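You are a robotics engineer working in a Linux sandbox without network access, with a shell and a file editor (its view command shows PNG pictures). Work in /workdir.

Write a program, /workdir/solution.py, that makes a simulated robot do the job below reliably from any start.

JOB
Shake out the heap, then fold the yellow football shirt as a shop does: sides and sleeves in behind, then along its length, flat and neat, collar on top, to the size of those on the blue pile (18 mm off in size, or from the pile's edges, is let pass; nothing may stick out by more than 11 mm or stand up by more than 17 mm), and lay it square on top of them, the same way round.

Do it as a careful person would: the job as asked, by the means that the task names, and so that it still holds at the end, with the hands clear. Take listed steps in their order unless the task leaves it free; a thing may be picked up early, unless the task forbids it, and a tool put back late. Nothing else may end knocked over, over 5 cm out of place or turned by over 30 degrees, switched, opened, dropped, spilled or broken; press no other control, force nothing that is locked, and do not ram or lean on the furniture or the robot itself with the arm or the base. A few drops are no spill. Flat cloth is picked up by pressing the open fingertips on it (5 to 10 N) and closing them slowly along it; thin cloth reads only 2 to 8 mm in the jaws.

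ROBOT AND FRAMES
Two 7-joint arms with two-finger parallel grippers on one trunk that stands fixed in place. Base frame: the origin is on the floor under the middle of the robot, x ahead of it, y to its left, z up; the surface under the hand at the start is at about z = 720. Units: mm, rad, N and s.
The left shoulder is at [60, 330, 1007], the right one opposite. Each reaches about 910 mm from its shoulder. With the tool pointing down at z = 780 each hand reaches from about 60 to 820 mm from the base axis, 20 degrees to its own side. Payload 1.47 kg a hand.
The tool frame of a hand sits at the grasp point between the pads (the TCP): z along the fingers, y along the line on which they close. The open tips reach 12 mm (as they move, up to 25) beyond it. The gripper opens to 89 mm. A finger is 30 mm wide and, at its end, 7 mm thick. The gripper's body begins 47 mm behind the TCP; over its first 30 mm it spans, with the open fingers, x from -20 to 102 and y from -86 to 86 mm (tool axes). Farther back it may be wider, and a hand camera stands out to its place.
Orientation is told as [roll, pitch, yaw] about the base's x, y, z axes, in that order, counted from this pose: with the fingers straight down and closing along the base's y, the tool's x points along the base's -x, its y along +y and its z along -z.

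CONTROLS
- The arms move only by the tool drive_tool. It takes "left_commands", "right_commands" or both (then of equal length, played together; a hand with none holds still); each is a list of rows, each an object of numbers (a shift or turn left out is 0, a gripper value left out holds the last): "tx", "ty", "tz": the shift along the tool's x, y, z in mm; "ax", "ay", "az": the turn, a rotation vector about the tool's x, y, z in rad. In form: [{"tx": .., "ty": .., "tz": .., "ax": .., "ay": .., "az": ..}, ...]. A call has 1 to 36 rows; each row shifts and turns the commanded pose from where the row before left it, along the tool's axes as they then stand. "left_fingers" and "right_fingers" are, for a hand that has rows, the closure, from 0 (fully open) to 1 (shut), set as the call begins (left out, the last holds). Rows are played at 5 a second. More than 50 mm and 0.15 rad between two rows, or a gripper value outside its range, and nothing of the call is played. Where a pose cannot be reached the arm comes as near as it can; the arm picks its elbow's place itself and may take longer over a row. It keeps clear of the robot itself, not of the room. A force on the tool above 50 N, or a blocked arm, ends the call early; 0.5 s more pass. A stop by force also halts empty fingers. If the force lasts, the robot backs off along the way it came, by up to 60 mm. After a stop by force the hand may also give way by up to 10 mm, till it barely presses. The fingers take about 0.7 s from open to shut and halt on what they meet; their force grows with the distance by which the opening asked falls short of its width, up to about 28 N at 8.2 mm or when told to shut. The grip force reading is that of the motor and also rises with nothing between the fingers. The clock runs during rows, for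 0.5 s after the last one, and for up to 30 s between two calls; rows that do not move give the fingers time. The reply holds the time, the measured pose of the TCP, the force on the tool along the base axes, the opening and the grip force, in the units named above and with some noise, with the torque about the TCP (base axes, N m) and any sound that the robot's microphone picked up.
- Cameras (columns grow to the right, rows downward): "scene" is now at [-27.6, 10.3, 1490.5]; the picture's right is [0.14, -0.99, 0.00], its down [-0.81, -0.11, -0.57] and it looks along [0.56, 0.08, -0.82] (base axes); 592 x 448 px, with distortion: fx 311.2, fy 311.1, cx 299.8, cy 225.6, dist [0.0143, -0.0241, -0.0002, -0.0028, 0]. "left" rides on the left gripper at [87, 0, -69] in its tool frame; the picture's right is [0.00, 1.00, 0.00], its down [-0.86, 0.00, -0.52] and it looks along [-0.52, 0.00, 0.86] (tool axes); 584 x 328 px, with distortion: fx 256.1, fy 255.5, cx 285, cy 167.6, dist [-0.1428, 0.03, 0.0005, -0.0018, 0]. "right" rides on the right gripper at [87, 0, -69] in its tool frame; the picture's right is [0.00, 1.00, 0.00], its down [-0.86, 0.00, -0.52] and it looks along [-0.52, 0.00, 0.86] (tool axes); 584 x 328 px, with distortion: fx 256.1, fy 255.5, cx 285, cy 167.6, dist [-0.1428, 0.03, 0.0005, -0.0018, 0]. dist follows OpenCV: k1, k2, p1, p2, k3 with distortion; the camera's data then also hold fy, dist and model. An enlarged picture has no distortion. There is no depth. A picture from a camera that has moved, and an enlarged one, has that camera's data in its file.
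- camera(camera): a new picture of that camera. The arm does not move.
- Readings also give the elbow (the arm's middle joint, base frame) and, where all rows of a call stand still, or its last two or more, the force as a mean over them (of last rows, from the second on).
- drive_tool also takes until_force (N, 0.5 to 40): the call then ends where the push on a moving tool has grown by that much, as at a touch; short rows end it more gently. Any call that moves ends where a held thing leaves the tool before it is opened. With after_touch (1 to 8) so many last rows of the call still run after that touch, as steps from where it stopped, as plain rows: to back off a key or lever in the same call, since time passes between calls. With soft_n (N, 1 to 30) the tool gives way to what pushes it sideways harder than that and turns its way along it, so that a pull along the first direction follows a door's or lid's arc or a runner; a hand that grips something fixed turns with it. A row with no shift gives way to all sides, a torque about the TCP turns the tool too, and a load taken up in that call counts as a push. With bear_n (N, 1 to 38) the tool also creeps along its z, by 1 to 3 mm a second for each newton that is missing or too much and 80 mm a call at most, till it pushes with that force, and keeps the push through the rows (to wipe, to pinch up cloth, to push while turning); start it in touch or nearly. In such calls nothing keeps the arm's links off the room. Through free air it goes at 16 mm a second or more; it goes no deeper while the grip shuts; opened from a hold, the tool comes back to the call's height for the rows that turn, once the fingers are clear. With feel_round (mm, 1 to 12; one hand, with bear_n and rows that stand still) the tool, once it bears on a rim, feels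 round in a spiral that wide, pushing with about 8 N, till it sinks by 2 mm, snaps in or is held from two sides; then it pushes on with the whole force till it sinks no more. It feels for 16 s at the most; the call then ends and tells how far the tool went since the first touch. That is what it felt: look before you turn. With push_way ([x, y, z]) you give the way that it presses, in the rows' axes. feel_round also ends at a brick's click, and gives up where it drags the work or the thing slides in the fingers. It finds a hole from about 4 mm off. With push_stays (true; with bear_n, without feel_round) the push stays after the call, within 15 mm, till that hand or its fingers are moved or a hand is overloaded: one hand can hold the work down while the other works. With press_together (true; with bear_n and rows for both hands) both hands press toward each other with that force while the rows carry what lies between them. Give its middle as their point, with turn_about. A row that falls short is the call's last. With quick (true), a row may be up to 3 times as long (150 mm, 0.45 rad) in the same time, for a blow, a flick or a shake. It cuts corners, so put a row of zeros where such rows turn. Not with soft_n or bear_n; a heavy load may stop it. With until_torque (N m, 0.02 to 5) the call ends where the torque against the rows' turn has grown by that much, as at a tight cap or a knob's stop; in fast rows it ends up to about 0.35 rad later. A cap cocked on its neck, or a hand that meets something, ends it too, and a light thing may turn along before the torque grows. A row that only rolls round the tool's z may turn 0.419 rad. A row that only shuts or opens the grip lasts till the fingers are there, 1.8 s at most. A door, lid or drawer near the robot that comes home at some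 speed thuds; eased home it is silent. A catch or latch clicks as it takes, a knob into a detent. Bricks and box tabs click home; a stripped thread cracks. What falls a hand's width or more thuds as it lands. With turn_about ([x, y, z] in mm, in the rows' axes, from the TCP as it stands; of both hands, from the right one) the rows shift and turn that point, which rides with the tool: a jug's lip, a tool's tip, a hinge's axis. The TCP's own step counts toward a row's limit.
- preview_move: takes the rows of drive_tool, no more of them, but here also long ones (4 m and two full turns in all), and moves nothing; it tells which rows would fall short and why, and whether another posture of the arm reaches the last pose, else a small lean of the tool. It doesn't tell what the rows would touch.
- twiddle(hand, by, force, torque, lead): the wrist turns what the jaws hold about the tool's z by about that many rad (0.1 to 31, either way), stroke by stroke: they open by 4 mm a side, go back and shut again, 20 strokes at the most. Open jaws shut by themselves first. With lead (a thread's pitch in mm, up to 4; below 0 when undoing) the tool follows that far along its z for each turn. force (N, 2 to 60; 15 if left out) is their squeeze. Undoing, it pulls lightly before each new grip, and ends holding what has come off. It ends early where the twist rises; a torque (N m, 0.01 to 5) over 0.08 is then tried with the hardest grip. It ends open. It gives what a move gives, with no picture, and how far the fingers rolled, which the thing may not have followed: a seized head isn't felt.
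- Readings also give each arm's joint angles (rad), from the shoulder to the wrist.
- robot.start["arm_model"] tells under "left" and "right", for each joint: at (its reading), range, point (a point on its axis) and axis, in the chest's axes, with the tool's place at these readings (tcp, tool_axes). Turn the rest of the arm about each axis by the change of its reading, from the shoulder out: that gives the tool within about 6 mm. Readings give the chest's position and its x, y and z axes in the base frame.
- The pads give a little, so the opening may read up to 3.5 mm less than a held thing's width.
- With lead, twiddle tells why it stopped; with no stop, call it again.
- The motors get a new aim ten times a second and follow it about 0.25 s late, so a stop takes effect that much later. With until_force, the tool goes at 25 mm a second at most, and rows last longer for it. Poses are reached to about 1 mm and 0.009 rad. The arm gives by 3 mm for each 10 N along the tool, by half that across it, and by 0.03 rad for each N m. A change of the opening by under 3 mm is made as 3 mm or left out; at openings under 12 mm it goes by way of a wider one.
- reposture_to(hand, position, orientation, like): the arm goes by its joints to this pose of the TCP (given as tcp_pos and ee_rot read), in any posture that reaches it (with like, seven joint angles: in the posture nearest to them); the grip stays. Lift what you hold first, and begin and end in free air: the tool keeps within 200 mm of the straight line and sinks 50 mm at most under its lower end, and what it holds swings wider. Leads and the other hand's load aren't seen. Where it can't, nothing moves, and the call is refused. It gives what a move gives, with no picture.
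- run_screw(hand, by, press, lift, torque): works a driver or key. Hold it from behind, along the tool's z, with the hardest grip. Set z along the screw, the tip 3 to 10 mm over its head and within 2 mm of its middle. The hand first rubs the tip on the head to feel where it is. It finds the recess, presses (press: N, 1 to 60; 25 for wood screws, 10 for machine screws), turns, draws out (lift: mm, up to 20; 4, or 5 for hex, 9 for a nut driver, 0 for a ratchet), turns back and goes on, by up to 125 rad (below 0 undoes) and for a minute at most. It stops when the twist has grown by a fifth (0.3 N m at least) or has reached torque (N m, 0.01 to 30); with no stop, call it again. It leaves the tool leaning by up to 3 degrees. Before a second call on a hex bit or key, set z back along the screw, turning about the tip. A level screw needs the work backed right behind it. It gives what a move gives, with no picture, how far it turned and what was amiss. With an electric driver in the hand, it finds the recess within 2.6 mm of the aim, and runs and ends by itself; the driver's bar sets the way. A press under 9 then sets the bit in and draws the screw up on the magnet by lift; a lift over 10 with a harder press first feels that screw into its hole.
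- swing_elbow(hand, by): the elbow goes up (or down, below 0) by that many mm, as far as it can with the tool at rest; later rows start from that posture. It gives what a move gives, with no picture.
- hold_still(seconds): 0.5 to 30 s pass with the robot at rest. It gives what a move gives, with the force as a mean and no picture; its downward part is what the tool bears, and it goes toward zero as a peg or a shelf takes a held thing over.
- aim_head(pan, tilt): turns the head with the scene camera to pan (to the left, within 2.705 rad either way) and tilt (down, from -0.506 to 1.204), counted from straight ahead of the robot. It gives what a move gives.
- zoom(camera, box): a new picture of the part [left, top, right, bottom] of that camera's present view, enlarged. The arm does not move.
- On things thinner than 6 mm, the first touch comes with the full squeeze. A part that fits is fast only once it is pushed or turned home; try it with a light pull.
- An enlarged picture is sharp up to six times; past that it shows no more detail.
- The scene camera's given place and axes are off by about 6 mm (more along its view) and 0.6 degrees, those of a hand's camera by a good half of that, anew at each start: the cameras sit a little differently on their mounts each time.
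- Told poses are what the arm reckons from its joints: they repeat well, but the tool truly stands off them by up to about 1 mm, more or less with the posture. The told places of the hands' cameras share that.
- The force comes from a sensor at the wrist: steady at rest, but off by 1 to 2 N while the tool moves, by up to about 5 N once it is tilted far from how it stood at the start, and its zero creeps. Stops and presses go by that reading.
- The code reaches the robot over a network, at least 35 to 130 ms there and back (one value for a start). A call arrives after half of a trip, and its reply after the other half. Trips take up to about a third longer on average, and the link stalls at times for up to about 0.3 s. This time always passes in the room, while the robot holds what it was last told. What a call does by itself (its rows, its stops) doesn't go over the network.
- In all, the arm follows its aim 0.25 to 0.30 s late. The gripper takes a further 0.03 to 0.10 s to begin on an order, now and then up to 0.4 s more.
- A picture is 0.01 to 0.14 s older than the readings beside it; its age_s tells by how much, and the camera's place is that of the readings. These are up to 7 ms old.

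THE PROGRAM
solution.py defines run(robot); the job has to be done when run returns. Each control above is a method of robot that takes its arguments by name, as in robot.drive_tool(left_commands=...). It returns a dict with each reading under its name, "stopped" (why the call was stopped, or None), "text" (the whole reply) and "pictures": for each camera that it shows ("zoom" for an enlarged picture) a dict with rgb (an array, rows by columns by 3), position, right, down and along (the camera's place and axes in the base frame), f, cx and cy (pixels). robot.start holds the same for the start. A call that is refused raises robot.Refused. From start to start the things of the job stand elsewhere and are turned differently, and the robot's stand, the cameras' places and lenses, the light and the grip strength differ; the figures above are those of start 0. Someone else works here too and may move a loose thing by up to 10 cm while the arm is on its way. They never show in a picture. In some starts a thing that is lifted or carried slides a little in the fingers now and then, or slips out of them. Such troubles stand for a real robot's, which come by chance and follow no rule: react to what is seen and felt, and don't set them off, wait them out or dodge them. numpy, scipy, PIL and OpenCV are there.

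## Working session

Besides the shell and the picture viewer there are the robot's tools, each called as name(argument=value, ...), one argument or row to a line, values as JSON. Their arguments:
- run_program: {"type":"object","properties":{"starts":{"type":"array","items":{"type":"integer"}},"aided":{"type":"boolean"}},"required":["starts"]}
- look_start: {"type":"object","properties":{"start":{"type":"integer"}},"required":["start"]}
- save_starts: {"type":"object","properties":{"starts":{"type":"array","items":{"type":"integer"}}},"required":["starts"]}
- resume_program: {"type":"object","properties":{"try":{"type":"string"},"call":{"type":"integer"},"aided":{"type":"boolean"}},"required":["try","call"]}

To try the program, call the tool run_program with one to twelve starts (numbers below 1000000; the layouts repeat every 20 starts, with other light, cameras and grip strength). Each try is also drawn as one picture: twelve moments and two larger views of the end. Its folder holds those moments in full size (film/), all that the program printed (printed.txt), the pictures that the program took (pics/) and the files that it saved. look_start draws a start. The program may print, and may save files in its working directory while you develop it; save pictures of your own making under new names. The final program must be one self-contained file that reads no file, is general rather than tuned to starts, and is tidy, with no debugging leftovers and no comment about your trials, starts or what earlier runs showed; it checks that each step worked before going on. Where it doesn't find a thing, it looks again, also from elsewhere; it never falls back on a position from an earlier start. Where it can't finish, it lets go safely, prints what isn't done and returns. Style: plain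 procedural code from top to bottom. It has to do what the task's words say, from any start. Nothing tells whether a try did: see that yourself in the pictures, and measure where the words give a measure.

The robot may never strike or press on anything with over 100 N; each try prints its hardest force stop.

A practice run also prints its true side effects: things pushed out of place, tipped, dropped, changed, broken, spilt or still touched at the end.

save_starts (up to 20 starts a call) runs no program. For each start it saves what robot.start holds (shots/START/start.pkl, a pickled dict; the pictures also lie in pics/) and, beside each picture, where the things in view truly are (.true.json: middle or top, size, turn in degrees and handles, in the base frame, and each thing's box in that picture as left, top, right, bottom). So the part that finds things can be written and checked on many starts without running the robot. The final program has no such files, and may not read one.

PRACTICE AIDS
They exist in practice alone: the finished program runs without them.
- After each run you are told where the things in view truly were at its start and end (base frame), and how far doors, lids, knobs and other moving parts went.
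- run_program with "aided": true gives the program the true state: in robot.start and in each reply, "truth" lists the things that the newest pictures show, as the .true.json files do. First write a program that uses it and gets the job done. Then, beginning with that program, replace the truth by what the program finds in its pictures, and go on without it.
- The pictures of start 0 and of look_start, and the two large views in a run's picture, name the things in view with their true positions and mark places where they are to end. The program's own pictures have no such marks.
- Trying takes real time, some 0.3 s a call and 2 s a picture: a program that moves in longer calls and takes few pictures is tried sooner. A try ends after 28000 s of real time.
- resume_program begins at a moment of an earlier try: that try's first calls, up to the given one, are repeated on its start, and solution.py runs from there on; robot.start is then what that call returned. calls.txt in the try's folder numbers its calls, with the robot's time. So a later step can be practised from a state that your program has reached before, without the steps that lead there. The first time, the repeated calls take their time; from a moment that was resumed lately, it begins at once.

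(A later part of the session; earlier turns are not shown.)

View /tmp/s.png

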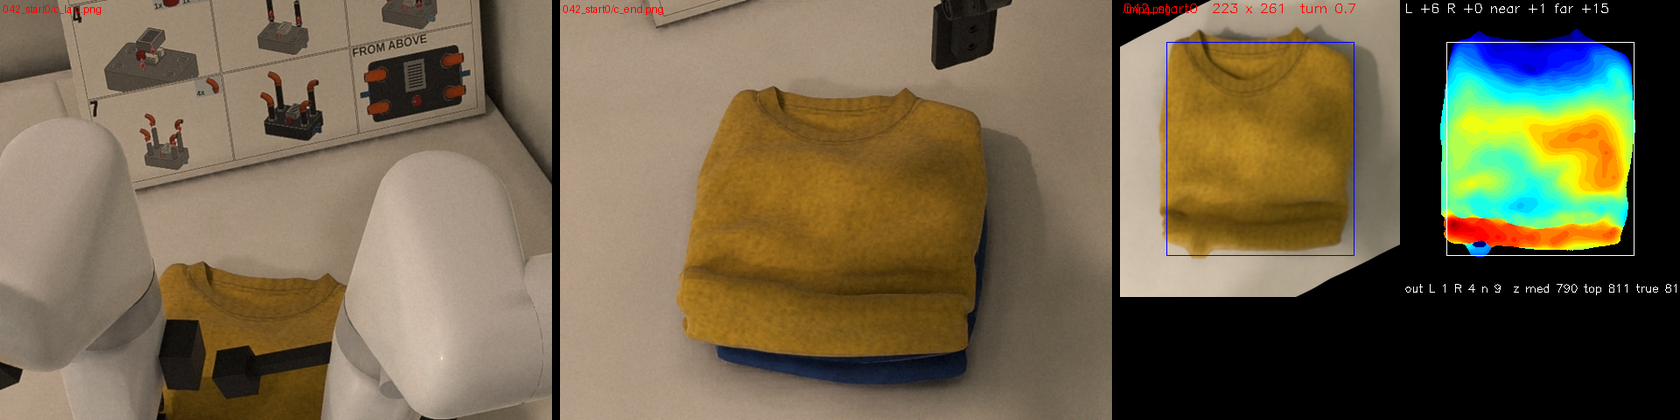

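```bash
cd /workdir/dev; ls; cat build.sh; cat a_motion.py
```

```text
a_motion.py
b_vision.py
back.py
base.py
build.sh
c_spread.py
d_fold.py
dbg.py
e20.py
e21.py
e22.py
e23.py
e24.py
e25.py
e26.py
e37.py
e38.py
e39.py
e41.py
e42.py
fit_dev.py
flatq.py
judge.py
kin.py
lim.py
mock.py
mockall.py
old
pinches.py
prim.py
rows.py
sheet.py
show.sh
swivel.py
util.py
#!/bin/bash
# build.sh [extra files]: development build with the debugging hooks
cd /workdir/dev; cat a_motion.py b_vision.py c_spread.py d_fold.py dbg.py "$@" > ../solution.py; python3 -m py_compile ../solution.py
"""Shakes out a yellow shirt, folds it as a shop does and lays it on the blue pile."""
import cv2
import numpy as np
from scipy import ndimage
from scipy.spatial.transform import Rotation as Rot

HANDS = ("left", "right")
SIDE = {"left": 1, "right": -1}
SHOULDER = {h: np.array([60.0, 330.0 * SIDE[h], 1007.0]) for h in HANDS}
DOWN = np.diag([-1.0, 1.0, -1.0])
FINGERTIP, HAND_LENGTH = 26.0, 273.0
WRIST_LIMIT = -440.0
TABLE, PILE_TOP = 720.0, 761.0
PILE_SIZE = (215.0, 244.0)
# The flat shirt: offset from its middle line, and distance from the hem.
HEM, SLEEVE, COLLAR = (167, 0), (260, 355), (57, 474)
HALF = np.array([(0, 0), HEM, (170, 283), (210, 268), SLEEVE, (152, 424), COLLAR, (0, 457)], float)
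OUTLINE = np.vstack([HALF, HALF[-2:0:-1] * [-1, 1]])
# Where each hand waits: fingertip place, yaw, lean and the arm's joint angles.
PARKED = {"left": (np.array([479, 270, 1306]), np.pi, [0, -0.35, 0], [0.2, -0.2, 0, 1.26, -0.08, 1.72, 0.18]),
          "right": (np.array([380, -230, 1060]), -np.pi / 2, [0, 0, 0], [0.3, -0.49, 0, 2.15, 0, 1.47, -1.3])}
CAMERAS_LEFT = {"left": 1.5 * np.pi, "right": -np.pi / 2}
CAMERAS_INWARD = {"left": np.pi / 2, "right": -np.pi / 2}
S = {}


# ---------------------------------------------------------------- moving

def unit(v):
    v = np.asarray(v, float)
    return v / max(np.linalg.norm(v), 1e-9)


def heading(angle):
    return np.array([np.cos(angle), np.sin(angle)])


def bearing(v):
    return np.arctan2(v[1], v[0])


def across(a):
    return np.array([a[1], -a[0]])


def call(name, **args):
    reply = getattr(S["robot"], name)(**args)
    if "left_tcp_pos" in reply:
        S["last"] = reply
    dbg_call(name, args, reply)  #DBG
    return reply


def tcp(h):
    return np.array(S["last"][h + "_tcp_pos"], float)


def frame(h):
    return Rot.from_euler("xyz", S["last"][h + "_ee_rot"]).as_matrix() @ DOWN


def aim(h):
    """The pose that the hand was last told to take, as far as it is known."""
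    p, R = S["aim"].get(h, (tcp(h), frame(h)))
    return (p, R) if np.linalg.norm(p - tcp(h)) < 12 else (tcp(h), frame(h))


def tips(h):
    p, R = aim(h)
    return p + FINGERTIP * R[:, 2]


def tool(yaw, lean=(0, 0, 0)):
    return (Rot.from_rotvec(lean) * Rot.from_euler("z", yaw)).as_matrix() @ DOWN


def split(R, near):
    """An orientation as a yaw, near the given one, and a lean, which is a rotation vector."""
    hinge = np.cross([0, 0, -1.0], R[:, 2])
    lean = unit(hinge) * np.arctan2(np.linalg.norm(hinge), -R[2, 2])
    yaw = bearing((Rot.from_rotvec(-lean).as_matrix() @ R @ DOWN)[:, 0])
    return near + (yaw - near + np.pi) % (2 * np.pi) - np.pi, lean


def yaw_and_lean(h):
    return split(aim(h)[1], SIDE[h] * (S["last"][h + "_joint angles"][6] + 2.7))


def wrist_toward(way):
    """The lean that moves the wrist that way, by an angle equal to the vector's length."""
    return np.array([-way[1], way[0], 0.0])


def lean_for(h, tip, hinge=None, base=(0, 0, 0)):
    """The least lean (about the hinge, if given) beyond the base with which the fingertips reach the point."""
    over = -SIDE[h] * tip[1]
    crowded = np.clip((440 - tip[0]) / 180, 0, 1) * np.clip((over - 40) / 140, 0, 1)
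    out = unit((tip - SHOULDER[h])[:2] - [550 * crowded, 0])
    hinge = across(out) if hinge is None else hinge * (1 if hinge @ across(out) >= 0 else -1)
    wanted = crowded * np.clip((over - 70) / 420, 0, 0.8) * (hinge @ across(out))
    angles = np.arange(-30, 75) * 0.02
    leans = np.outer(angles, [*hinge, 0]) + base
    z = Rot.from_rotvec(leans).apply([0, 0, -1.0])
    wrist = tip - HAND_LENGTH * z - SHOULDER[h]
    along = (wrist * z).sum(1)
    reach = np.hypot(along, np.linalg.norm(wrist - along[:, None] * z, axis=1) - 76)
    return leans[np.argmin(np.maximum(np.abs(reach - 407) - 222, 0) + 10 * np.abs(angles - wanted))]


def play(paths, fingers=None, **options):
    """Drives the hands along equally long lists of poses, one row for each pose."""
    for i in range(0, len(next(iter(paths.values()))), 36):
        args = {h + "_fingers": float(closure) for h, closure in (fingers or {}).items()}
        for h, path in paths.items():
            p, R = aim(h)
            args[h + "_commands"] = []
            for q, Q in path[i:i + 36]:
                row = (*(R.T @ (q - p)), *Rot.from_matrix(R.T @ Q).as_rotvec())
                args[h + "_commands"].append(dict(zip(("tx", "ty", "tz", "ax", "ay", "az"), map(float, row))))
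                p, R = q, Q
        reply = call("drive_tool", **args, **options)
        arrived = not reply["stopped"]
        for h, path in paths.items():
            S["aim"][h] = path[i:i + 36][-1]
            arrived = arrived and ("bear_n" in options or np.linalg.norm(tcp(h) - S["aim"][h][0]) < 35)
            if reply["stopped"] or "bear_n" in options or "out of reach" in reply["text"]:
                del S["aim"][h]
        if not arrived:
            return False
    return True


def move(*legs, step=45.0, fingers=None, **options):
    """Each leg maps a hand to (fingertip place, yaw, lean). With no yaw it is kept; with no lean it suits the reach."""
    quick = step > 45
    now = {h: (tips(h), *yaw_and_lean(h)) for leg in legs for h in leg}
    paths = {h: [] for h in now}
    for leg in legs:
        goal, rows = dict(now), 1
        for h, given in leg.items():
            p, yaw, lean = (*given, None, None)[:3]
            p = np.array(p, float)
            goal[h] = (p, now[h][1] if yaw is None else yaw, lean_for(h, p) if lean is None else np.array(lean, float))
            shift, turn, tilt = (np.linalg.norm(b - a) for a, b in zip(now[h], goal[h]))
            rows = max(rows, int(np.ceil(max(shift / step, (turn + tilt) / (0.3 if quick else 0.13)) - 1e-6)))
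        for h in now:
            for k in range(1, rows + 1):
                p, yaw, lean = (a + (b - a) * k / rows for a, b in zip(now[h], goal[h]))
                R = tool(yaw, lean)
                paths[h].append((p - FINGERTIP * R[:, 2], R))
        now = goal
    return play(paths, fingers, **({"quick": True} if quick else {}), **options)


def stay(hands, rows=1, fingers=None, **options):
    return play({h: [aim(h)] * rows for h in hands}, fingers, **options)


def shifted(hands, shift):
    return {h: (tips(h) + shift,) for h in hands}


def pair(middle, z, width, angle, yaws=CAMERAS_LEFT, tilt=0.0):
    """Both hands on a level line; at angle 0 it runs along y, and the hands turn with it.

    Hands that are close together lean apart, and both lean away from the wall."""
    outward = {h: SIDE[h] * heading(angle + np.pi / 2) for h in HANDS}
    places = {h: np.array([*(middle + width / 2 * outward[h]), z]) for h in HANDS}
    ways = {h: max(190 - width, 0) / 400 * outward[h] - tilt * heading(angle) for h in HANDS}
    off_wall = [0, max((WRIST_LIMIT - places["right"][1]) / HAND_LENGTH - ways["right"][1], 0)]
    return {h: (places[h], yaws[h] + angle, lean_for(h, places[h], base=wrist_toward(ways[h] + off_wall))) for h in HANDS}


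def jaw_yaw(way, near):
    """The yaw nearest to the given one at which the jaws close along that way."""
    return near + (bearing(way) - near) % np.pi - np.pi / 2


def holds(hands):
    return all(1.0 < S["last"][h + "_opening"] < 25 for h in hands)


def pinch(spots, closure=0.62, z=TABLE, tilt=(0, 0)):
    """Presses the open fingertips on the cloth at each hand's (place, yaw), shuts them along it and tries the hold.

    A tilt moves the wrists that way, so that the finger on that side stands lower."""
    middle, poses = np.mean([p for p, _ in spots.values()], 0), {}
    for h, (p, yaw) in spots.items():
        apart = wrist_toward(max(95 - np.linalg.norm(p - middle), 0) / 200 * unit(p - middle))
        lean = lean_for(h, np.array([*p, z]), heading(yaw + np.pi / 2), apart)
        poses[h] = split(Rot.from_rotvec(wrist_toward(tilt)).as_matrix() @ tool(yaw, lean), yaw)

    def above(height):
        return {h: ([*spots[h][0], z + height + 20 * np.sin(np.linalg.norm(lean))], yaw, lean) for h, (yaw, lean) in poses.items()}

    if move(above(140), above(60), step=110, fingers={h: closure for h in spots}) and move(above(9), step=26):
        stay(spots, 4, bear_n=6)
        stay(spots, 2, {h: 1 for h in spots}, bear_n=6)
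        log('shut', [S["last"][h + "_opening"] for h in spots], [tips(h) for h in spots], [poses[h][1] for h in spots])  #DBG
        if holds(spots) and move({h: (tips(h) + [0, 0, 22], *poses[h]) for h in spots}) and holds(spots):
            return True
    log('MISSED', [S["last"][h + "_opening"] for h in spots])  #DBG
    release(spots, closure)
    return False


def release(hands, closure=0.62):
    stay(hands, 1, {h: closure for h in hands})
    move({h: (tips(h) - 90 * aim(h)[1][:, 2], None, yaw_and_lean(h)[1]) for h in hands})


def put_down():
    """Lowers whatever the hands still hold onto the table, and lets go of it."""
    log('PUT DOWN', [S["last"][h + "_opening"] for h in HANDS], [tips(h) for h in HANDS])  #DBG
    if any(holds([h]) and tips(h)[2] > 860 for h in HANDS):
        yaws = {h: yaw_and_lean(h)[0] for h in HANDS}
        width = np.clip(np.linalg.norm(tips("left") - tips("right")), 180, 300)
        move({h: ([*tips(h)[:2], max(tips(h)[2], 1200)],) for h in HANDS},
             *(pair([470, 200], z, width, 0, yaws) for z in (1200, 800)))
    release(HANDS)


def park():
    """Takes the hands up and out of the way, with the elbows upright; from there the left camera sees the table."""
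    if any(tips(h)[2] < 835 for h in HANDS):
        move({h: ([*tips(h)[:2], max(tips(h)[2], 840)],) for h in HANDS})
    for h in sorted(HANDS, key=lambda h: SIDE[h] * tips(h)[1]):
        place, yaw, lean, joints = PARKED[h]
        R = tool(yaw, lean)
        pose = {"position": list(place - FINGERTIP * R[:, 2]), "orientation": list(Rot.from_matrix(R @ DOWN).as_euler("xyz"))}
        for _ in range(2):
            try:
                call("reposture_to", hand=h, like=joints, **pose)
                S["aim"].pop(h, None)
                break
            except S["robot"].Refused as why:
                log('REFUSED', why)  #DBG
                move({h: ((tips(h) + place) / 2, yaw)}, step=110)
        else:
            move({h: (place, yaw, lean)}, step=110)


def pull():
    """How hard the cloth draws the two hands toward each other."""
    force = np.subtract(S["last"]["right_ft_force"], S["last"]["left_ft_force"])
    return force @ unit(tips("left") - tips("right"))
```

```bash
cd /workdir/dev; cat b_vision.py
```

```text
# ---------------------------------------------------------------- seeing

CELL = 2.0
GRID = np.array([900.0, 720.0]) - CELL * np.stack(np.mgrid[:400, :680], -1)
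ON_TABLE = (GRID[..., 0] > 150) & (GRID[..., 0] < 772) & (GRID[..., 1] > -580) & (GRID[..., 1] < 645)


def project(pic, points):
    d = np.asarray(points, float) - pic["position"]
    z = np.maximum(d @ pic["along"], 1.0)
    x, y = np.clip(d @ pic["right"] / z, -2, 2), np.clip(d @ pic["down"] / z, -2, 2)
    if pic.get("dist") is not None:
        k1, k2, p1, p2, k3 = pic["dist"]
        r2 = x * x + y * y
        k = 1 + r2 * (k1 + r2 * (k2 + r2 * k3))
        x, y = x * k + 2 * p1 * x * y + p2 * (r2 + 2 * x * x), y * k + p1 * (r2 + 2 * y * y) + 2 * p2 * x * y
    return np.stack([pic["f"] * x + pic["cx"], pic.get("fy", pic["f"]) * y + pic["cy"]], -1)


def sample(pic, points):
    """The picture's colours at an array of points in the room; black where it doesn't show them."""
    uv = project(pic, points).astype(np.float32)
    return cv2.remap(cv2.GaussianBlur(pic["rgb"].astype(np.float32), (0, 0), 0.7), uv[..., 0], uv[..., 1], cv2.INTER_LINEAR)


def top_view(pic, z):
    return sample(pic, np.dstack([GRID, np.full(GRID.shape[:2], z)]))


def colours(pic, view):
    """Masks of the yellow and the blue in a view, judged against the colour of the table."""
    table = top_view(pic, TABLE)[ON_TABLE]
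    table = table[table[:, 0] > 0]
    grey = table[(table[:, 2] > 0.6 * table[:, 0]) & (table[:, 2] < 1.3 * table[:, 0])]
    r, g, b = np.moveaxis(view / (np.median(grey, 0) if len(grey) else 150), -1, 0)
    return (b < 0.31 * (r + g)) & (g > 0.6 * r) & (r > 0.12), (b > 0.65 * (r + g)) & (b > 0.15)


def disc(radius):
    return cv2.getStructuringElement(cv2.MORPH_ELLIPSE, (2 * int(radius / CELL) + 1,) * 2)


def morph(mask, operation, radius):
    return cv2.morphologyEx(mask.astype(np.uint8), operation, disc(radius)) > 0


def largest(mask):
    labels, count = ndimage.label(mask)
    return labels == 1 + np.argmax(np.bincount(labels.ravel())[1:]) if count else mask


def hull(mask):
    out = np.zeros(mask.shape, np.uint8)
    if mask.any():
        cv2.fillConvexPoly(out, cv2.convexHull(cv2.findNonZero(mask.astype(np.uint8))), 1)
    return out > 0


def shirt_in(yellow, blue):
    """Masks of the shirt and of the blue number on its front."""
    cloth = largest(morph(yellow, cv2.MORPH_OPEN, 2))
    pile = morph(morph(blue, cv2.MORPH_OPEN, 18), cv2.MORPH_DILATE, 14)
    number = morph(blue & ~pile & hull(cloth), cv2.MORPH_OPEN, 2)
    whole = cloth | morph(cloth | number, cv2.MORPH_CLOSE, 4) & morph(number, cv2.MORPH_DILATE, 6)
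    return ndimage.binary_fill_holes(whole), number


def look(close=False, z=TABLE + 4):
    """Looks down on the table with the left hand's camera; gives the masks of the shirt and its number."""
    park()
    stay(["left"], 2, {"left": 0})
    if close:
        pic = call("zoom", camera="left", box=[120, 10, 470, 260])["pictures"]["zoom"]
    else:
        pic = call("camera", camera="left")["pictures"]["left"]
    yellow, blue = colours(pic, top_view(pic, z))
    dbg_look(pic, z, shirt_in(yellow & ON_TABLE, blue)[0])  #DBG
    return shirt_in(yellow & ON_TABLE, blue)


def area(mask):
    return mask.sum() * CELL ** 2


def extreme(P, way):
    reach = P @ unit(way)
    return P[reach > reach.max() - 2.5].mean(0)


def inward(P, corner):
    return unit(P[np.linalg.norm(P - corner, axis=1) < 45].mean(0) - corner)


def bluntness(mask):
    """On the outline, the share of the neighbourhood that is cloth; it is small at a sharp corner."""
    filled = cv2.filter2D(mask.astype(np.float32), -1, disc(40) / np.float32(disc(40).sum()))
    return np.where(mask & ~ndimage.binary_erosion(mask), filled, np.inf)


def far_corner(mask, origin):
    """A point of the outline that is both far from the origin and sharp."""
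    return GRID.reshape(-1, 2)[np.argmax(np.linalg.norm(GRID - origin, axis=2) - 250 * bluntness(mask))]


def sharp_corners(mask):
    blunt = bluntness(mask)
    return list(GRID[(blunt == ndimage.minimum_filter(blunt, 41)) & (blunt < 0.38)])


def spot(pose, u, v):
    """A pose is (origin, direction of the collar); u runs across the shirt and v along it."""
    return pose[0] + u * across(pose[1]) + v * pose[1]


def local(pose, P):
    return (P - pose[0]) @ across(pose[1]), (P - pose[0]) @ pose[1]


def sides(pose, P, spans):
    """The least and the greatest offset of the cloth at each distance from the hem."""
    u, v = local(pose, P)
    rows = [u[np.abs(v - s) < 3] for s in spans]
    return np.array([(r.min() - 0.5, r.max() + 0.5) if len(r) else (0, 0) for r in rows])


def body_pose(P, a, length=200):
    """Middle of the hem and direction of the collar, from the straight sides of the body."""
    spans = np.arange(40, length + 1, 10)
    for _ in range(4):
        pose = (across(a) * np.median(P @ across(a)) + a * np.percentile(P @ a, 1), a)
        slope, shift = np.polyfit(spans, sides(pose, P, spans).mean(1), 1)
        pose = (spot(pose, shift, 0), unit(a + slope * across(a)))
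        a = pose[1]
    u, v = local(pose, P)
    hem = np.median([v[np.abs(u - s) < 3].min(initial=99) for s in range(-80, 81, 10)]) - 0.5
    return spot(pose, 0, hem), a


def neck(pose, P):
    """Offset of the collar's middle, and the distance of its top from the hem."""
    Q = np.column_stack(local(pose, P))
    halves = [Q[np.abs(Q[:, 0] - side * 60) < 45] for side in (1, -1)]
    return np.mean([extreme(half, [0, 1]) if len(half) else (0, 0) for half in halves], 0) + [0, 1.5]


def top_edge(pose, P, offset):
    u, v = local(pose, P)
    return v[np.abs(u - offset) < 3].max(initial=0)


def misfit(mask, pose):
    """The greatest half width of a patch that lies in the mask or in the flat shirt's outline, but not in both."""
    flat = np.zeros(mask.shape, np.uint8)
    corners = (GRID[0, 0] - [spot(pose, u, v) for u, v in OUTLINE]) / CELL
    cv2.fillPoly(flat, [np.round(corners[:, ::-1]).astype(np.int32)], 1)
    return CELL * ndimage.distance_transform_edt(mask != (flat > 0)).max()


def folded_corners(mask, ends):
    """Fits the shirt's outline, folded over the line between the two ends, to the mask.

    Gives the places of the corners that are at these ends, and of those that lie free."""
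    line, cell = (ends["right"], unit(ends["left"] - ends["right"])), 7
    span = np.linalg.norm(ends["left"] - ends["right"])

    def cells(u, v):
        return np.round(np.stack([v, u], -1) / cell).astype(np.int32) + 20

    u, v = local(line, GRID[mask])
    seen = np.zeros((110, 130), bool)
    seen[tuple(np.clip(cells(-u, v), 0, [129, 109]).T[::-1])] = True
    rim = np.vstack([np.linspace(a, b, int(np.linalg.norm(b - a) / 40) + 1, endpoint=False)
                     for a, b in zip(OUTLINE, np.roll(OUTLINE, -1, 0))])
    fits = []
    for a, b in ((a, b) for a in rim[rim[:, 0] >= 0] for b in rim if abs(np.linalg.norm(b - a) - span) < 45):
        u, v = local((a, unit(b - a)), OUTLINE)
        shape = np.zeros(seen.shape, np.uint8)
        for side in (1, -1):
            cv2.fillPoly(shape, [cells(side * u, v)], 1)
        shape[:20] = 0
        shift = np.clip(np.round(np.argwhere(seen).mean(0) - np.argwhere(shape).mean(0)), -4, 4).astype(int)
        moved = np.roll(shape > 0, shift, (0, 1))
        fits.append(((moved & seen).sum() / (moved | seen).sum(), a, b, shift * cell, shape))
    held, free = {}, {}
    log('fit', max([fit[0] for fit in fits] + [0]), span)  #DBG
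    if not fits or max(fit[0] for fit in fits) < 0.78:
        return held, free
    a, b, shift, shape = max(fits, key=lambda fit: fit[0])[1:]
    for name, corner, way in (("sleeve", SLEEVE, (1, 0.25)), ("hem", HEM, (1, -1))):
        for side in (1, -1):
            p = np.multiply(corner, [side, 1])
            (u, u2), (v, v2) = local((a, unit(b - a)), np.array([p, p + 30 * unit(way) * [side, 1]]))
            place, ahead = (spot(line, -abs(i) - shift[0], j + shift[1]) for i, j in ((u, v), (u2, v2)))
            near = GRID[mask][np.linalg.norm(GRID[mask] - place, axis=1) < 70]
            if min(np.linalg.norm(p - a), np.linalg.norm(p - b)) < 70:
                held[name, side] = ends["right" if np.linalg.norm(p - a) < 70 else "left"]
            elif len(near) and not shape[tuple(cells(abs(u2), v2)[::-1])]:
                free[name, side] = extreme(near, ahead - place)
    return held, free


def fit_box(P, a):
    """Middle, direction and size of the rectangle round the points, with the direction near a."""
    turn = np.radians(cv2.minAreaRect(P.astype(np.float32))[2])
    a = heading(bearing(a) + (turn - bearing(a) + np.pi / 4) % (np.pi / 2) - np.pi / 4)
    u, v = local((np.zeros(2), a), P)
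    middle = spot((np.zeros(2), a), (u.min() + u.max()) / 2, (v.min() + v.max()) / 2)
    return (middle, a), np.ptp(u) + 1, np.ptp(v) + 1


def look_down(place):
    """A picture from straight above a place, by the right hand's camera."""
    move({"right": ([place[0] - 25, max(place[1], -410), 1080], -np.pi, [0, -0.42, 0])}, step=120, fingers={"right": 0})
    stay(["right"], 2)
    return call("camera", camera="right")["pictures"]["right"]


def find_pile():
    """Middle and direction of the blue pile, as seen from straight above it, or None."""
    for place in ([520, -290], [620, -400], [400, -200]):
        for _ in range(3):
            pic = look_down(place)
            mask = largest(morph(colours(pic, top_view(pic, PILE_TOP - 4))[1] & ON_TABLE, cv2.MORPH_OPEN, 6))
            if area(mask) < 8000:
                break
            pile, *size = fit_box(GRID[mask], heading(0))
            log('pile', pile, size)  #DBG
            if np.abs(np.subtract(size, PILE_SIZE)).max() < 30 and np.linalg.norm(pile[0] - place) < 60:
                return pile
            place = pile[0]
    return None
```

```bash
cd /workdir/dev; cat c_spread.py
```

```text
# ---------------------------------------------------------------- shaking out

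HANG = np.array([485.0, 160.0])


def shake(hands):
    up, down = shifted(hands, [0, 0, 0]), shifted(hands, [0, 0, -95])
    return move(down, down, up, up, down, down, up, step=100) and holds(hands)


def draw_out(P, corner, depth):
    """Lifts the shirt by one corner, shakes it and lays it out to the left."""
    way = inward(P, corner)
    dbg_mark([corner])  #DBG
    if not pinch({"left": (corner + depth * way, jaw_yaw(way, 2.7))}):
        return False
    done = move(shifted(["left"], [0, 0, 140]), {"left": ([450, 110, 1230], np.pi)}, {"left": ([450, 90, 1390],)}, step=110)
    done = done and holds(["left"]) and shake(["left"])
    done = move({"left": ([450, 90, 1310],)}, {"left": ([450, 560, 765],)}, step=65) and done and holds(["left"])
    release(["left"], 0.45)
    return done


def by_side(a, b):
    return dict(zip(HANDS, sorted((a, b), key=lambda p: -p[1])))


def within_reach(ends):
    apart = ends["left"] - ends["right"]
    return (np.linalg.norm(apart) > 260 and apart[1] > 60
            and all(np.linalg.norm(p - SHOULDER[h][:2]) < 760 for h, p in ends.items()))


def corner_grips(P, ends, depth):
    """Places and yaws at which the jaws close across the corner that each hand is to take."""
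    grips = {}
    for h, corner in ends.items():
        way = inward(P, corner)
        turn = (bearing(way) + SIDE[h] * np.pi / 2 + np.pi) % (2 * np.pi) - np.pi
        most = bearing(corner - SHOULDER[h][:2]) + (5.6 if h == "left" else -0.6)
        grips[h] = (corner + depth * way, min(CAMERAS_LEFT[h] + np.clip(turn, -2, 2), most))
    return grips


def hang_up():
    """Lifts the pinched shirt, spreads it till it is taut and shakes it; gives the hands' distance, or 0."""
    width = min(np.linalg.norm(tips("left") - tips("right")) - 20, 470)
    if not (move(shifted(HANDS, [0, 0, 100]), pair(HANG, 1170, width, 0), step=80) and holds(HANDS)):
        return 0
    slack = pull()
    while pull() - slack < 4 and width < 564:
        width = min(width + (8 if pull() - slack > 2.5 else 20), 564)
        if not (move(pair(HANG, 1170, width, 0)) and holds(HANDS)):
            return 0
    log('taut', width, pull() - slack)  #DBG
    width -= 14
    return width if move(pair(HANG, 1170, width, 0)) and shake(HANDS) else 0


def lay_away(width):
    """Lays the hanging shirt down, drawing it away from the robot."""
    path = ((300, 1110), (300, 1060), (620, 790), (680, 740))
    return move(*(pair([x, 240], z, width - 6, 0) for x, z in path), step=60) and holds(HANDS)


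def crosswise(y, height, width):
    return pair([HANG[0], y], TABLE + height, width, -np.pi / 2)


def lay_crosswise(width):
    """Turns the shirt that hangs by its sleeves and lays it down to the left; the way back opens out the collar."""
    turn = [pair(HANG - [0, 200 * k], 1170 - 50 * k, width, -np.pi / 2 * k) for k in (0.25, 0.5, 0.75, 1)]
    path = ((-40, 350), (210, 170), (245, 150), (228, 115), (215, 70), (212, 12))
    if S['variant']: path = ((-40, 350), (210, 170), (245, 150), (222, 112), (200, 65), (192, 12))  #DBG
    return (move(*turn, step=40) and holds(HANDS)
            and move(*(crosswise(y, height, width) for y, height in path), step=35) and holds(HANDS))


def pull_shoulders(P, pose, depth):
    """Draws the shoulders away from the hem, which pulls out the ridge between the sleeves."""
    angle = bearing(pose[1]) - np.pi
    spots = {h: (spot(pose, SIDE[h] * 100, top_edge(pose, P, SIDE[h] * 100) - depth), CAMERAS_LEFT[h] + angle) for h in HANDS}
    dbg_mark([s[0] for s in spots.values()])  #DBG
    if pinch(spots):
        start = min(local(pose, tips(h)[:2])[1] for h in HANDS)
        hem = np.clip(pose[0][1], -40, -10)
        path = ((max(385, start + 10), 45), (max(420, start + 15), 25), (max(436, start + 20), 8))
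        move(*(crosswise(hem + v, height, 200) for v, height in path), step=18)
        release(HANDS)


def next_corners(mask):
    """In a shirt that was laid away from the robot: both sleeve tips if they are sure, and single corners, best first."""
    P = GRID[mask]
    far_edge = P[P[:, 0] > min(620, P[:, 0].max() - 60)]
    ends = {h: extreme(far_edge, [0.4, SIDE[h]]) for h in HANDS}
    held, free = folded_corners(mask, ends)
    log('held', list(held), 'free', list(free))  #DBG
    held_tips, free_tips = ([p for (name, _), p in found.items() if name == "sleeve"] for found in (held, free))
    sure = len(held) == len(held_tips + free_tips) == 2 and len(held_tips) and ends["left"][1] - ends["right"][1] > 500
    middle = (ends["left"] + ends["right"]) / 2
    others = [p for p in sharp_corners(mask) if min(np.linalg.norm(p - end) for end in ends.values()) > 80]
    corners = (sorted(free_tips, key=lambda p: p[0]) + sorted(held_tips, key=lambda p: -abs(p[1] - P[:, 1].mean()))[:1]
               + sorted(others, key=lambda p: abs(p[1] - middle[1])) + [ends["right"]])
    return by_side(*held_tips, *free_tips) if sure else None, corners


def fetch():
    """Looks for the shirt on the right of the table and brings it back to the middle; tells whether it was seen."""
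    for view in ([500, -280], [600, -400]):
        pic = look_down(view)
        yellow, blue = colours(pic, top_view(pic, PILE_TOP))
        mask = shirt_in(yellow & ON_TABLE, blue)[0]
        if area(mask) > 5000:
            break
    else:
        return False
    place = GRID[np.unravel_index(np.argmax(ndimage.distance_transform_edt(mask)), mask.shape)]
    move({"right": ([*place, 860], -np.pi)}, step=110, fingers={"right": 0.4})
    move({"right": ([*place, TABLE],)}, until_force=3)
    if pinch({"right": (place, -np.pi)}, 0.4, tips("right")[2]):
        move({"right": ([*place, 1250],)}, {"right": ([450, 100, 1250],)}, {"right": ([450, 130, 800],)}, step=70)
        release(["right"], 0.4)
    return True


def shake_out():
    """Turns the heap into a flat shirt, front down and collar to the left; tells whether that came off.

    Hanging by its lowest point twice brings far corners to the ends. Hanging by these shows the sleeve tips,
    and hanging by the sleeve tips lets the shirt be laid out."""
    state, rounds, misses, pulls = "heap", 0, 0, 0
    state = S.pop('state', state)  #DBG
    for _ in range(60):
        mask, number = look(state == "crosswise")
        if area(mask) < 5000 or GRID[mask][:, 1].mean() < -110:
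            if not fetch():
                return False
            state = "heap"
            continue
        P, depth, ends = GRID[mask], (13, 20, 9)[misses % 3], None
        log('state', state, 'area', area(mask), 'number', area(number))  #DBG
        corner = far_corner(mask, P[len(P) * misses // 7 % len(P)] if misses > 1 else P.mean(0))
        if state in ("lifted", "drawn") and misses < 2:
            corner = far_corner(mask, extreme(P, [0, 1]))
            ends = by_side(far_corner(mask, corner), corner) if state == "drawn" else None
        elif state == "away" and misses < 3:
            ends, corners = next_corners(mask)
            corner = corners[(0, 0, 1, 0, 2)[rounds % 5] % len(corners)]
        elif state == "crosswise" and misses < 3:
            pose = body_pose(P, heading(np.pi / 2))
            body, top = np.ptp(sides(pose, P, range(40, 161, 20)), axis=1), neck(pose, P)[1]
            sleeves = [np.sum(side * local(pose, P)[0] > 178) * CELL ** 2 for side in (1, -1)]
            log('crosswise', S['variant'], pose, body, neck(pose, P), 'misfit', misfit(mask, pose), sleeves)  #DBG
            face_down = area(number) < 300
            if face_down and pose[1][1] > 0.96 and np.abs(body - 2 * HEM[0]).max() < 35:
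                if misfit(mask, pose) < 16 and min(sleeves) > 4500:
                    return True
                if pulls < 3 and min(top_edge(pose, P, u) for u in (150, -150)) + 22 < top < 410:
                    pull_shoulders(P, pose, (15, 20, 12)[pulls])
                    pulls += 1
                    continue
            far = 1 if face_down else -1
            ends = {"left": extreme(P, [far, 0.2]), "right": extreme(P, [-far, -1.5])}
            corner = ends["left"]
        if ends is None or not within_reach(ends):
            if draw_out(P, corner, depth):
                state, rounds, misses = "lifted" if state == "heap" else "drawn", rounds + (state == "away"), 0
            else:
                state, misses = "heap", misses + 1
            continue
        dbg_mark(ends.values())  #DBG
        if not pinch(corner_grips(P, ends, depth)):
            misses += 1
            continue
        width, misses, pulls = hang_up(), 0, 0
        by_sleeves = state == "away" and width > 505
        if width and (lay_crosswise(width) if by_sleeves else lay_away(width)):
            state, rounds = "crosswise" if by_sleeves else "away", rounds + (state == "away" and not by_sleeves)
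            release(HANDS)
        else:
            state = "heap"
            put_down()
    return False
```

```bash
cd /workdir/dev; cat d_fold.py; echo ------; cat dbg.py; echo -----; cat e42.py; cat lim.py
```

```text
# ---------------------------------------------------------------- folding

def arc(start, end, height, lift):
    """Points on the way of a corner that is folded over, ending at that height above the table."""
    for angle in np.linspace(0, np.pi, 9)[1:]:
        rise = max(lift * np.linalg.norm(end - start) / 2, 30) * np.sin(angle) + height * angle / np.pi
        yield start + (end - start) * (1 - np.cos(angle)) / 2, TABLE + max(rise, 14)


def fold_side(side):
    """Folds the far (1) or the near (-1) side in, with its sleeve."""
    for extra in (0, 6, -3):
        P = GRID[look(True, TABLE + 5)[0]]
        pose = body_pose(P, heading(np.pi / 2))
        if side > 0:
            at_hem, at_sleeve = 94, 0.8 * neck(pose, P)[0] + 108
        else:
            far = sides(pose, P, [30, 60, 340, 380])[:, 1]
            at_hem, at_sleeve = far[:2].mean() - 185, (far[2:].mean() - 203 + neck(pose, P)[0] - 100) / 2
        tip = local(pose, extreme(P, side * across(pose[1]) + 0.2 * pose[1]))
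        edge = sides(pose, P, [15, 20, 25])[:, (side + 1) // 2].mean()
        log('fold', side, 'tip', tip, 'edge', edge, 'line', at_hem, at_sleeve, 'neck', neck(pose, P))  #DBG
        angle = bearing(pose[1]) - np.pi / 2
        if pinch({"left": (spot(pose, tip[0] - side * (10 + extra), tip[1]), CAMERAS_INWARD["left"] + angle),
                  "right": (spot(pose, edge - side * (9 + extra), 18), CAMERAS_INWARD["right"] + angle)}, 0.7):
            sleeve = arc(tips("left")[:2], spot(pose, 2 * at_sleeve - tip[0] + side * (20 + extra), tip[1] + 2), 20 - 4 * side, 0.8)
            hem = arc(tips("right")[:2], spot(pose, 2 * at_hem - edge + side * (26 + extra), 21), 14, 0.8)
            done = move(*({"left": ([*p, y],), "right": ([*q, z],)} for (p, y), (q, z) in zip(sleeve, hem)), step=25) and holds(HANDS)
            release(HANDS, 0.7)
            return done
    return False


def fold_half():
    """Folds the hem up to the shoulders."""
    for extra in (0, 6, -3):
        P = GRID[look(True, TABLE + 8)[0]]
        pose = body_pose(P, heading(np.pi / 2), 410)
        log('strip', sides(pose, P, np.arange(20, 460, 40)).T, neck(pose, P))  #DBG
        hem = sides(pose, P, [15, 20, 25]).mean(0)
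        width, angle = np.ptp(hem) - 44, bearing(pose[1]) - np.pi
        start = spot(pose, hem.mean(), 13 + extra)
        if pinch(on_table(pair(start, TABLE, width, angle)), 0.6, tilt=-0.1 * pose[1]):
            end = spot(pose, sides(pose, P, [380, 400]).mean(), neck(pose, P)[1] - 36 - extra)
            done = move(*(pair(p, z, width + 6, angle) for p, z in arc(start, end, 26, 0.85)), step=30) and holds(HANDS)
            release(HANDS, 0.6)
            return done
    return False


def on_table(goals):
    return {h: (goal[0][:2], goal[1]) for h, goal in goals.items()}


def lay_on_pile(pile, fussy):
    """Lifts the packet by its fold and lays it on the pile, drawing it toward the robot so that the collar comes up."""
    width = 140
    for extra in (0, 6, -3):
        pose, *size = fit_box(GRID[look(True, TABLE + 14)[0]], heading(np.pi / 2))
        log('packet', pose, size)  #DBG
        if np.abs(np.subtract(size, PILE_SIZE)).max() > (20 if fussy else 60):
            return False
        start, end = bearing(pose[1]) - np.pi, bearing(pile[1])
        fold = spot(pose, 0, S.get('bite', 22) + extra - size[1] / 2)
        if pinch(on_table(pair(fold, TABLE, width, start)), S.get('closure', 0.42), tilt=-0.1 * pose[1]):
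            break
    else:
        return False
    rise = [pair(fold + v * pose[1], z, width, start) for v, z in ((10, 780), (40, 860), (90, 940), (120, 1030))]
    here, there = fold + 120 * pose[1], spot(pile, 0, 118)
    carry = [pair(here + (there - here) * k ** 2, 1030, width, start + (end - start) * k) for k in np.linspace(0, 1, 7)[1:]]
    lower = [pair(spot(pile, 0, v), z, width, end)
             for v, z in ((118, 978), (73, 961), (23, 933), (-20, 895), (-55, 848), (-76, 805), (-84, 778))]
    for legs in (rise, carry, lower):
        if not (move(*legs, step=28) and holds(HANDS)):
            put_down()
            return False
        if legs is not rise: dbg_closeup('hang' if legs is carry else 'laid', [*there, 850], 450, -0.3)  #DBG
    release(HANDS, 0.6)
    return True


def faults_on_pile(pile):
    """What is amiss with the shirt on the pile, as seen from above."""
    park()
    pic = look_down(pile[0])
    yellow, blue = colours(pic, top_view(pic, PILE_TOP + 14))
    mask = largest(morph(yellow & ON_TABLE, cv2.MORPH_OPEN, 2))
    if area(mask) < 0.5 * np.prod(PILE_SIZE):
        return ["the shirt doesn't lie on the pile"]
    u, v = local(pile, GRID[mask])
    beyond = np.array([u.max(), -u.min(), v.max(), -v.min()]) - np.repeat(PILE_SIZE, 2) / 2
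    bulge = np.abs(sides(pile, GRID[mask], range(-90, 70, 10)))
    strays = np.abs(local(pile, GRID[morph(blue & ON_TABLE, cv2.MORPH_OPEN, 4)])).T - np.divide(PILE_SIZE, 2)
    log('on pile', beyond, 'bulge', bulge.max(0) - np.median(bulge, 0), 'strays', strays.max(initial=-99))  #DBG
    checks = {"its edges aren't those of the pile": np.abs(beyond).max() > 17 or strays.max(initial=0) > 25,
              "it isn't of the pile's size": np.abs(beyond[::2] + beyond[1::2]).max() > 18,
              "a part of it sticks out": (bulge.max(0) - np.median(bulge, 0)).max() > 12,
              "its collar isn't on top": area(blue & morph(hull(mask), cv2.MORPH_ERODE, 35)) > 200}
    return [fault for fault, found in checks.items() if found]


def run(robot):
    S.update(robot=robot, last=robot.start, aim={})
    dbg_begin()  #DBG
    for attempt in range(4):
        try:
            faults = ["the shirt isn't shaken out, folded or laid on the pile"]
            if not shake_out():
                break
            faults = ["the shirt isn't folded or laid on the pile"]
            if not (fold_side(1) and fold_side(-1) and fold_half()):
                continue
            park()
            pile = find_pile()
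            if pile is None:
                faults = ["the blue pile wasn't found, so the folded shirt lies on the table"]
                break
            faults = ["the shirt isn't laid on the pile"]
            if lay_on_pile(pile, attempt < 3):
                faults = faults_on_pile(pile)
                log('faults', faults); dbg_end(pile)  #DBG
                if S.get('once'): break  #DBG
                if not faults:
                    break
        except robot.Refused as why:
            print("A move was refused:", why)
            put_down()
    park()
    print("Not done: " + "; ".join(faults) if faults else "The shirt lies folded on the pile.")
------
import time, json, pickle
from PIL import Image
T0 = time.time()
LOG = open('log.txt', 'w')
def log(*a):
    import re
    with np.printoptions(precision=2, suppress=True, linewidth=200):
        s = ' '.join(str(x) for x in a).replace('np.float64', '').replace('array', '')
    print(re.sub(r'(\.\d\d\d)\d+', r'\1', s), file=LOG, flush=True)
def dbg_call(name, args, r):
    S['n'] = S.get('n', 0) + 1
    if 'left_tcp_pos' not in r:
        log('  #%d' % S['n'], name, args)
    else:
        a = {k: (len(v) if 'commands' in k else v) for k, v in args.items()}
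        log('  #%d t=%.1f r=%.0f' % (S['n'], r['time'], time.time() - T0), name, a, 'STOP ' + r['stopped'][:150] if r['stopped'] else '')
        for h in HANDS:
            if h + '_commands' in args or args.get('hand') == h:
                log('       ', h[0], r[h + '_tcp_pos'], r[h + '_ee_rot'], 'F', r[h + '_ft_force'], 'o', r[h + '_opening'], 'q', r[h + '_joint angles'], 'e', r[h + '_elbow'])
        extra = [l for l in r['text'].split('\n') if not l.startswith(('time', 'left_', 'right_', 'chest', 'head', 'stops so', 'left joints', 'right joints', 'taken', 'stopped'))]
        if extra: log('        TEXT', S['n'], extra)
        if 'out of reach' in r['text'] or 'blocked' in (r['stopped'] or ''): S['bad'] = S.get('bad', 0) + 1
        if S.get('bad', 0) > 8: raise RuntimeError('too many')
        if r['time'] - S.setdefault('t0', r['time']) > S.get('limit', 1e9): raise RuntimeError('time')
    if name in ('camera', 'zoom'):
        S.pop('truth', None)
        for t in r.get('truth', []) or []:
            if 'yellow' in t['name']:
                S['truth'] = t
                log('        truth', t['own_corners'], 'neck', t['neck'], 'open', t['lies_open'], 'top', t['top_z'])
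            elif 'blue' in t['name'] and t['centre'][2] > 745: S['blue'] = t
def dbg_begin():
    S['variant'] = int(abs(S['last'].get('left_tcp_pos', [0])[0])) % 2
    if 'left_tcp_pos' not in S['last']: call('hold_still', seconds=0.5)
X1, X0, Y1, Y0 = 820, 150, 660, -240
def dbg_px(p): return (int(round(Y1 - p[1])), int(round(X1 - p[0])))
def dbg_look(pic, z, mask):
    S['k'] = S.get('k', 0) + 1
    X, Y = np.meshgrid(np.arange(X1, X0, -1.0), np.arange(Y1, Y0, -1.0), indexing='ij')
    uv = project(pic, np.dstack([X, Y, np.full_like(X, z)])).astype(np.float32)
    im = cv2.remap(pic['rgb'], uv[..., 0], uv[..., 1], cv2.INTER_CUBIC)
    im = np.clip(im * (190.0 / max(20, np.median(im[100:600].max(2)))), 0, 255).astype(np.uint8)
    Image.fromarray(top_view(pic, z).astype(np.uint8)).save('v%02d.png' % S['k'])
    np.savez_compressed('k%02d.npz' % S['k'], mask=mask)
    for x in range(200, X1, 100):
        cv2.putText(im, str(x), (2, X1 - x + 4), 0, 0.4, (255, 0, 0), 1)
        for y in range(-200, Y1, 100):
            cv2.drawMarker(im, dbg_px((x, y)), (255, 0, 0), cv2.MARKER_CROSS, 5, 1); cv2.putText(im, str(y), (Y1 - y - 10, X1 - X0 - 3), 0, 0.4, (255, 0, 0), 1)
    for p in GRID[mask & ~ndimage.binary_erosion(mask)][::3]: cv2.circle(im, dbg_px(p), 0, (0, 160, 0), -1)
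    if 'truth' in S:
        for nm, p in zip('hhssn', S['truth']['own_corners'] + [S['truth']['neck']]):
            cv2.circle(im, dbg_px(p), 3, (0, 255, 255), -1); cv2.putText(im, nm, dbg_px(p), 0, 0.9, (0, 255, 255), 2)
    S['im'] = im
    Image.fromarray(im).save('m%02d.png' % S['k'])
    log('look', S['k'], 'call', S['n'], 't', S['last']['time'])
def dbg_mark(pts):
    if 'im' not in S: return
    for p in pts: cv2.drawMarker(S['im'], dbg_px(p), (255, 0, 255), cv2.MARKER_TILTED_CROSS, 16, 2)
    Image.fromarray(S['im']).save('m%02d.png' % S['k'])
def dbg_closeup(tag, target, size, pan=None, cam='scene'):
    if pan is not None: call('aim_head', pan=pan, tilt=0.9)
    pic = call('camera', camera=cam)['pictures'][cam]
    u, v = project(pic, np.array(target, float)); d = (np.array(target) - pic['position']) @ pic['along']
    H, W = pic['rgb'].shape[:2]
    w = min(size * pic['f'] / d / 2, W / 2); hh = w * H / W
    u = np.clip(u, w, W - w); v = np.clip(v, hh, H - hh)
    z = call('zoom', camera=cam, box=[int(u - w), int(v - hh), int(u + w), int(v + hh)])['pictures']['zoom']
    Image.fromarray(z['rgb']).save('c_%s.png' % tag)
    return z
def dbg_end(pile):
    c = pile[0]; pics = []
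    pics.append(dbg_closeup('top', [*c, 780], 560, None, 'right'))
    for d in ((0, 70), (50, -50)):
        look_down(c + d)
        pics.append(dbg_closeup('top2', [*c, 780], 560, None, 'right'))
    pickle.dump((pile, S.get('blue'), S.get('truth'), pics), open('end%s.pkl' % S.get('tag', ''), 'wb'))
-----
def run(robot):
    S.update(robot=robot, last=robot.start, aim={})
    dbg_begin()
    park(); pile = find_pile()
    lay_on_pile(pile, True)
    log(faults_on_pile(pile)); dbg_end(pile)
    park(); dbg_closeup('end', [*pile[0], 770], 420, -0.4)
    log('fetch', fetch())
    look()
S['limit']=560
```

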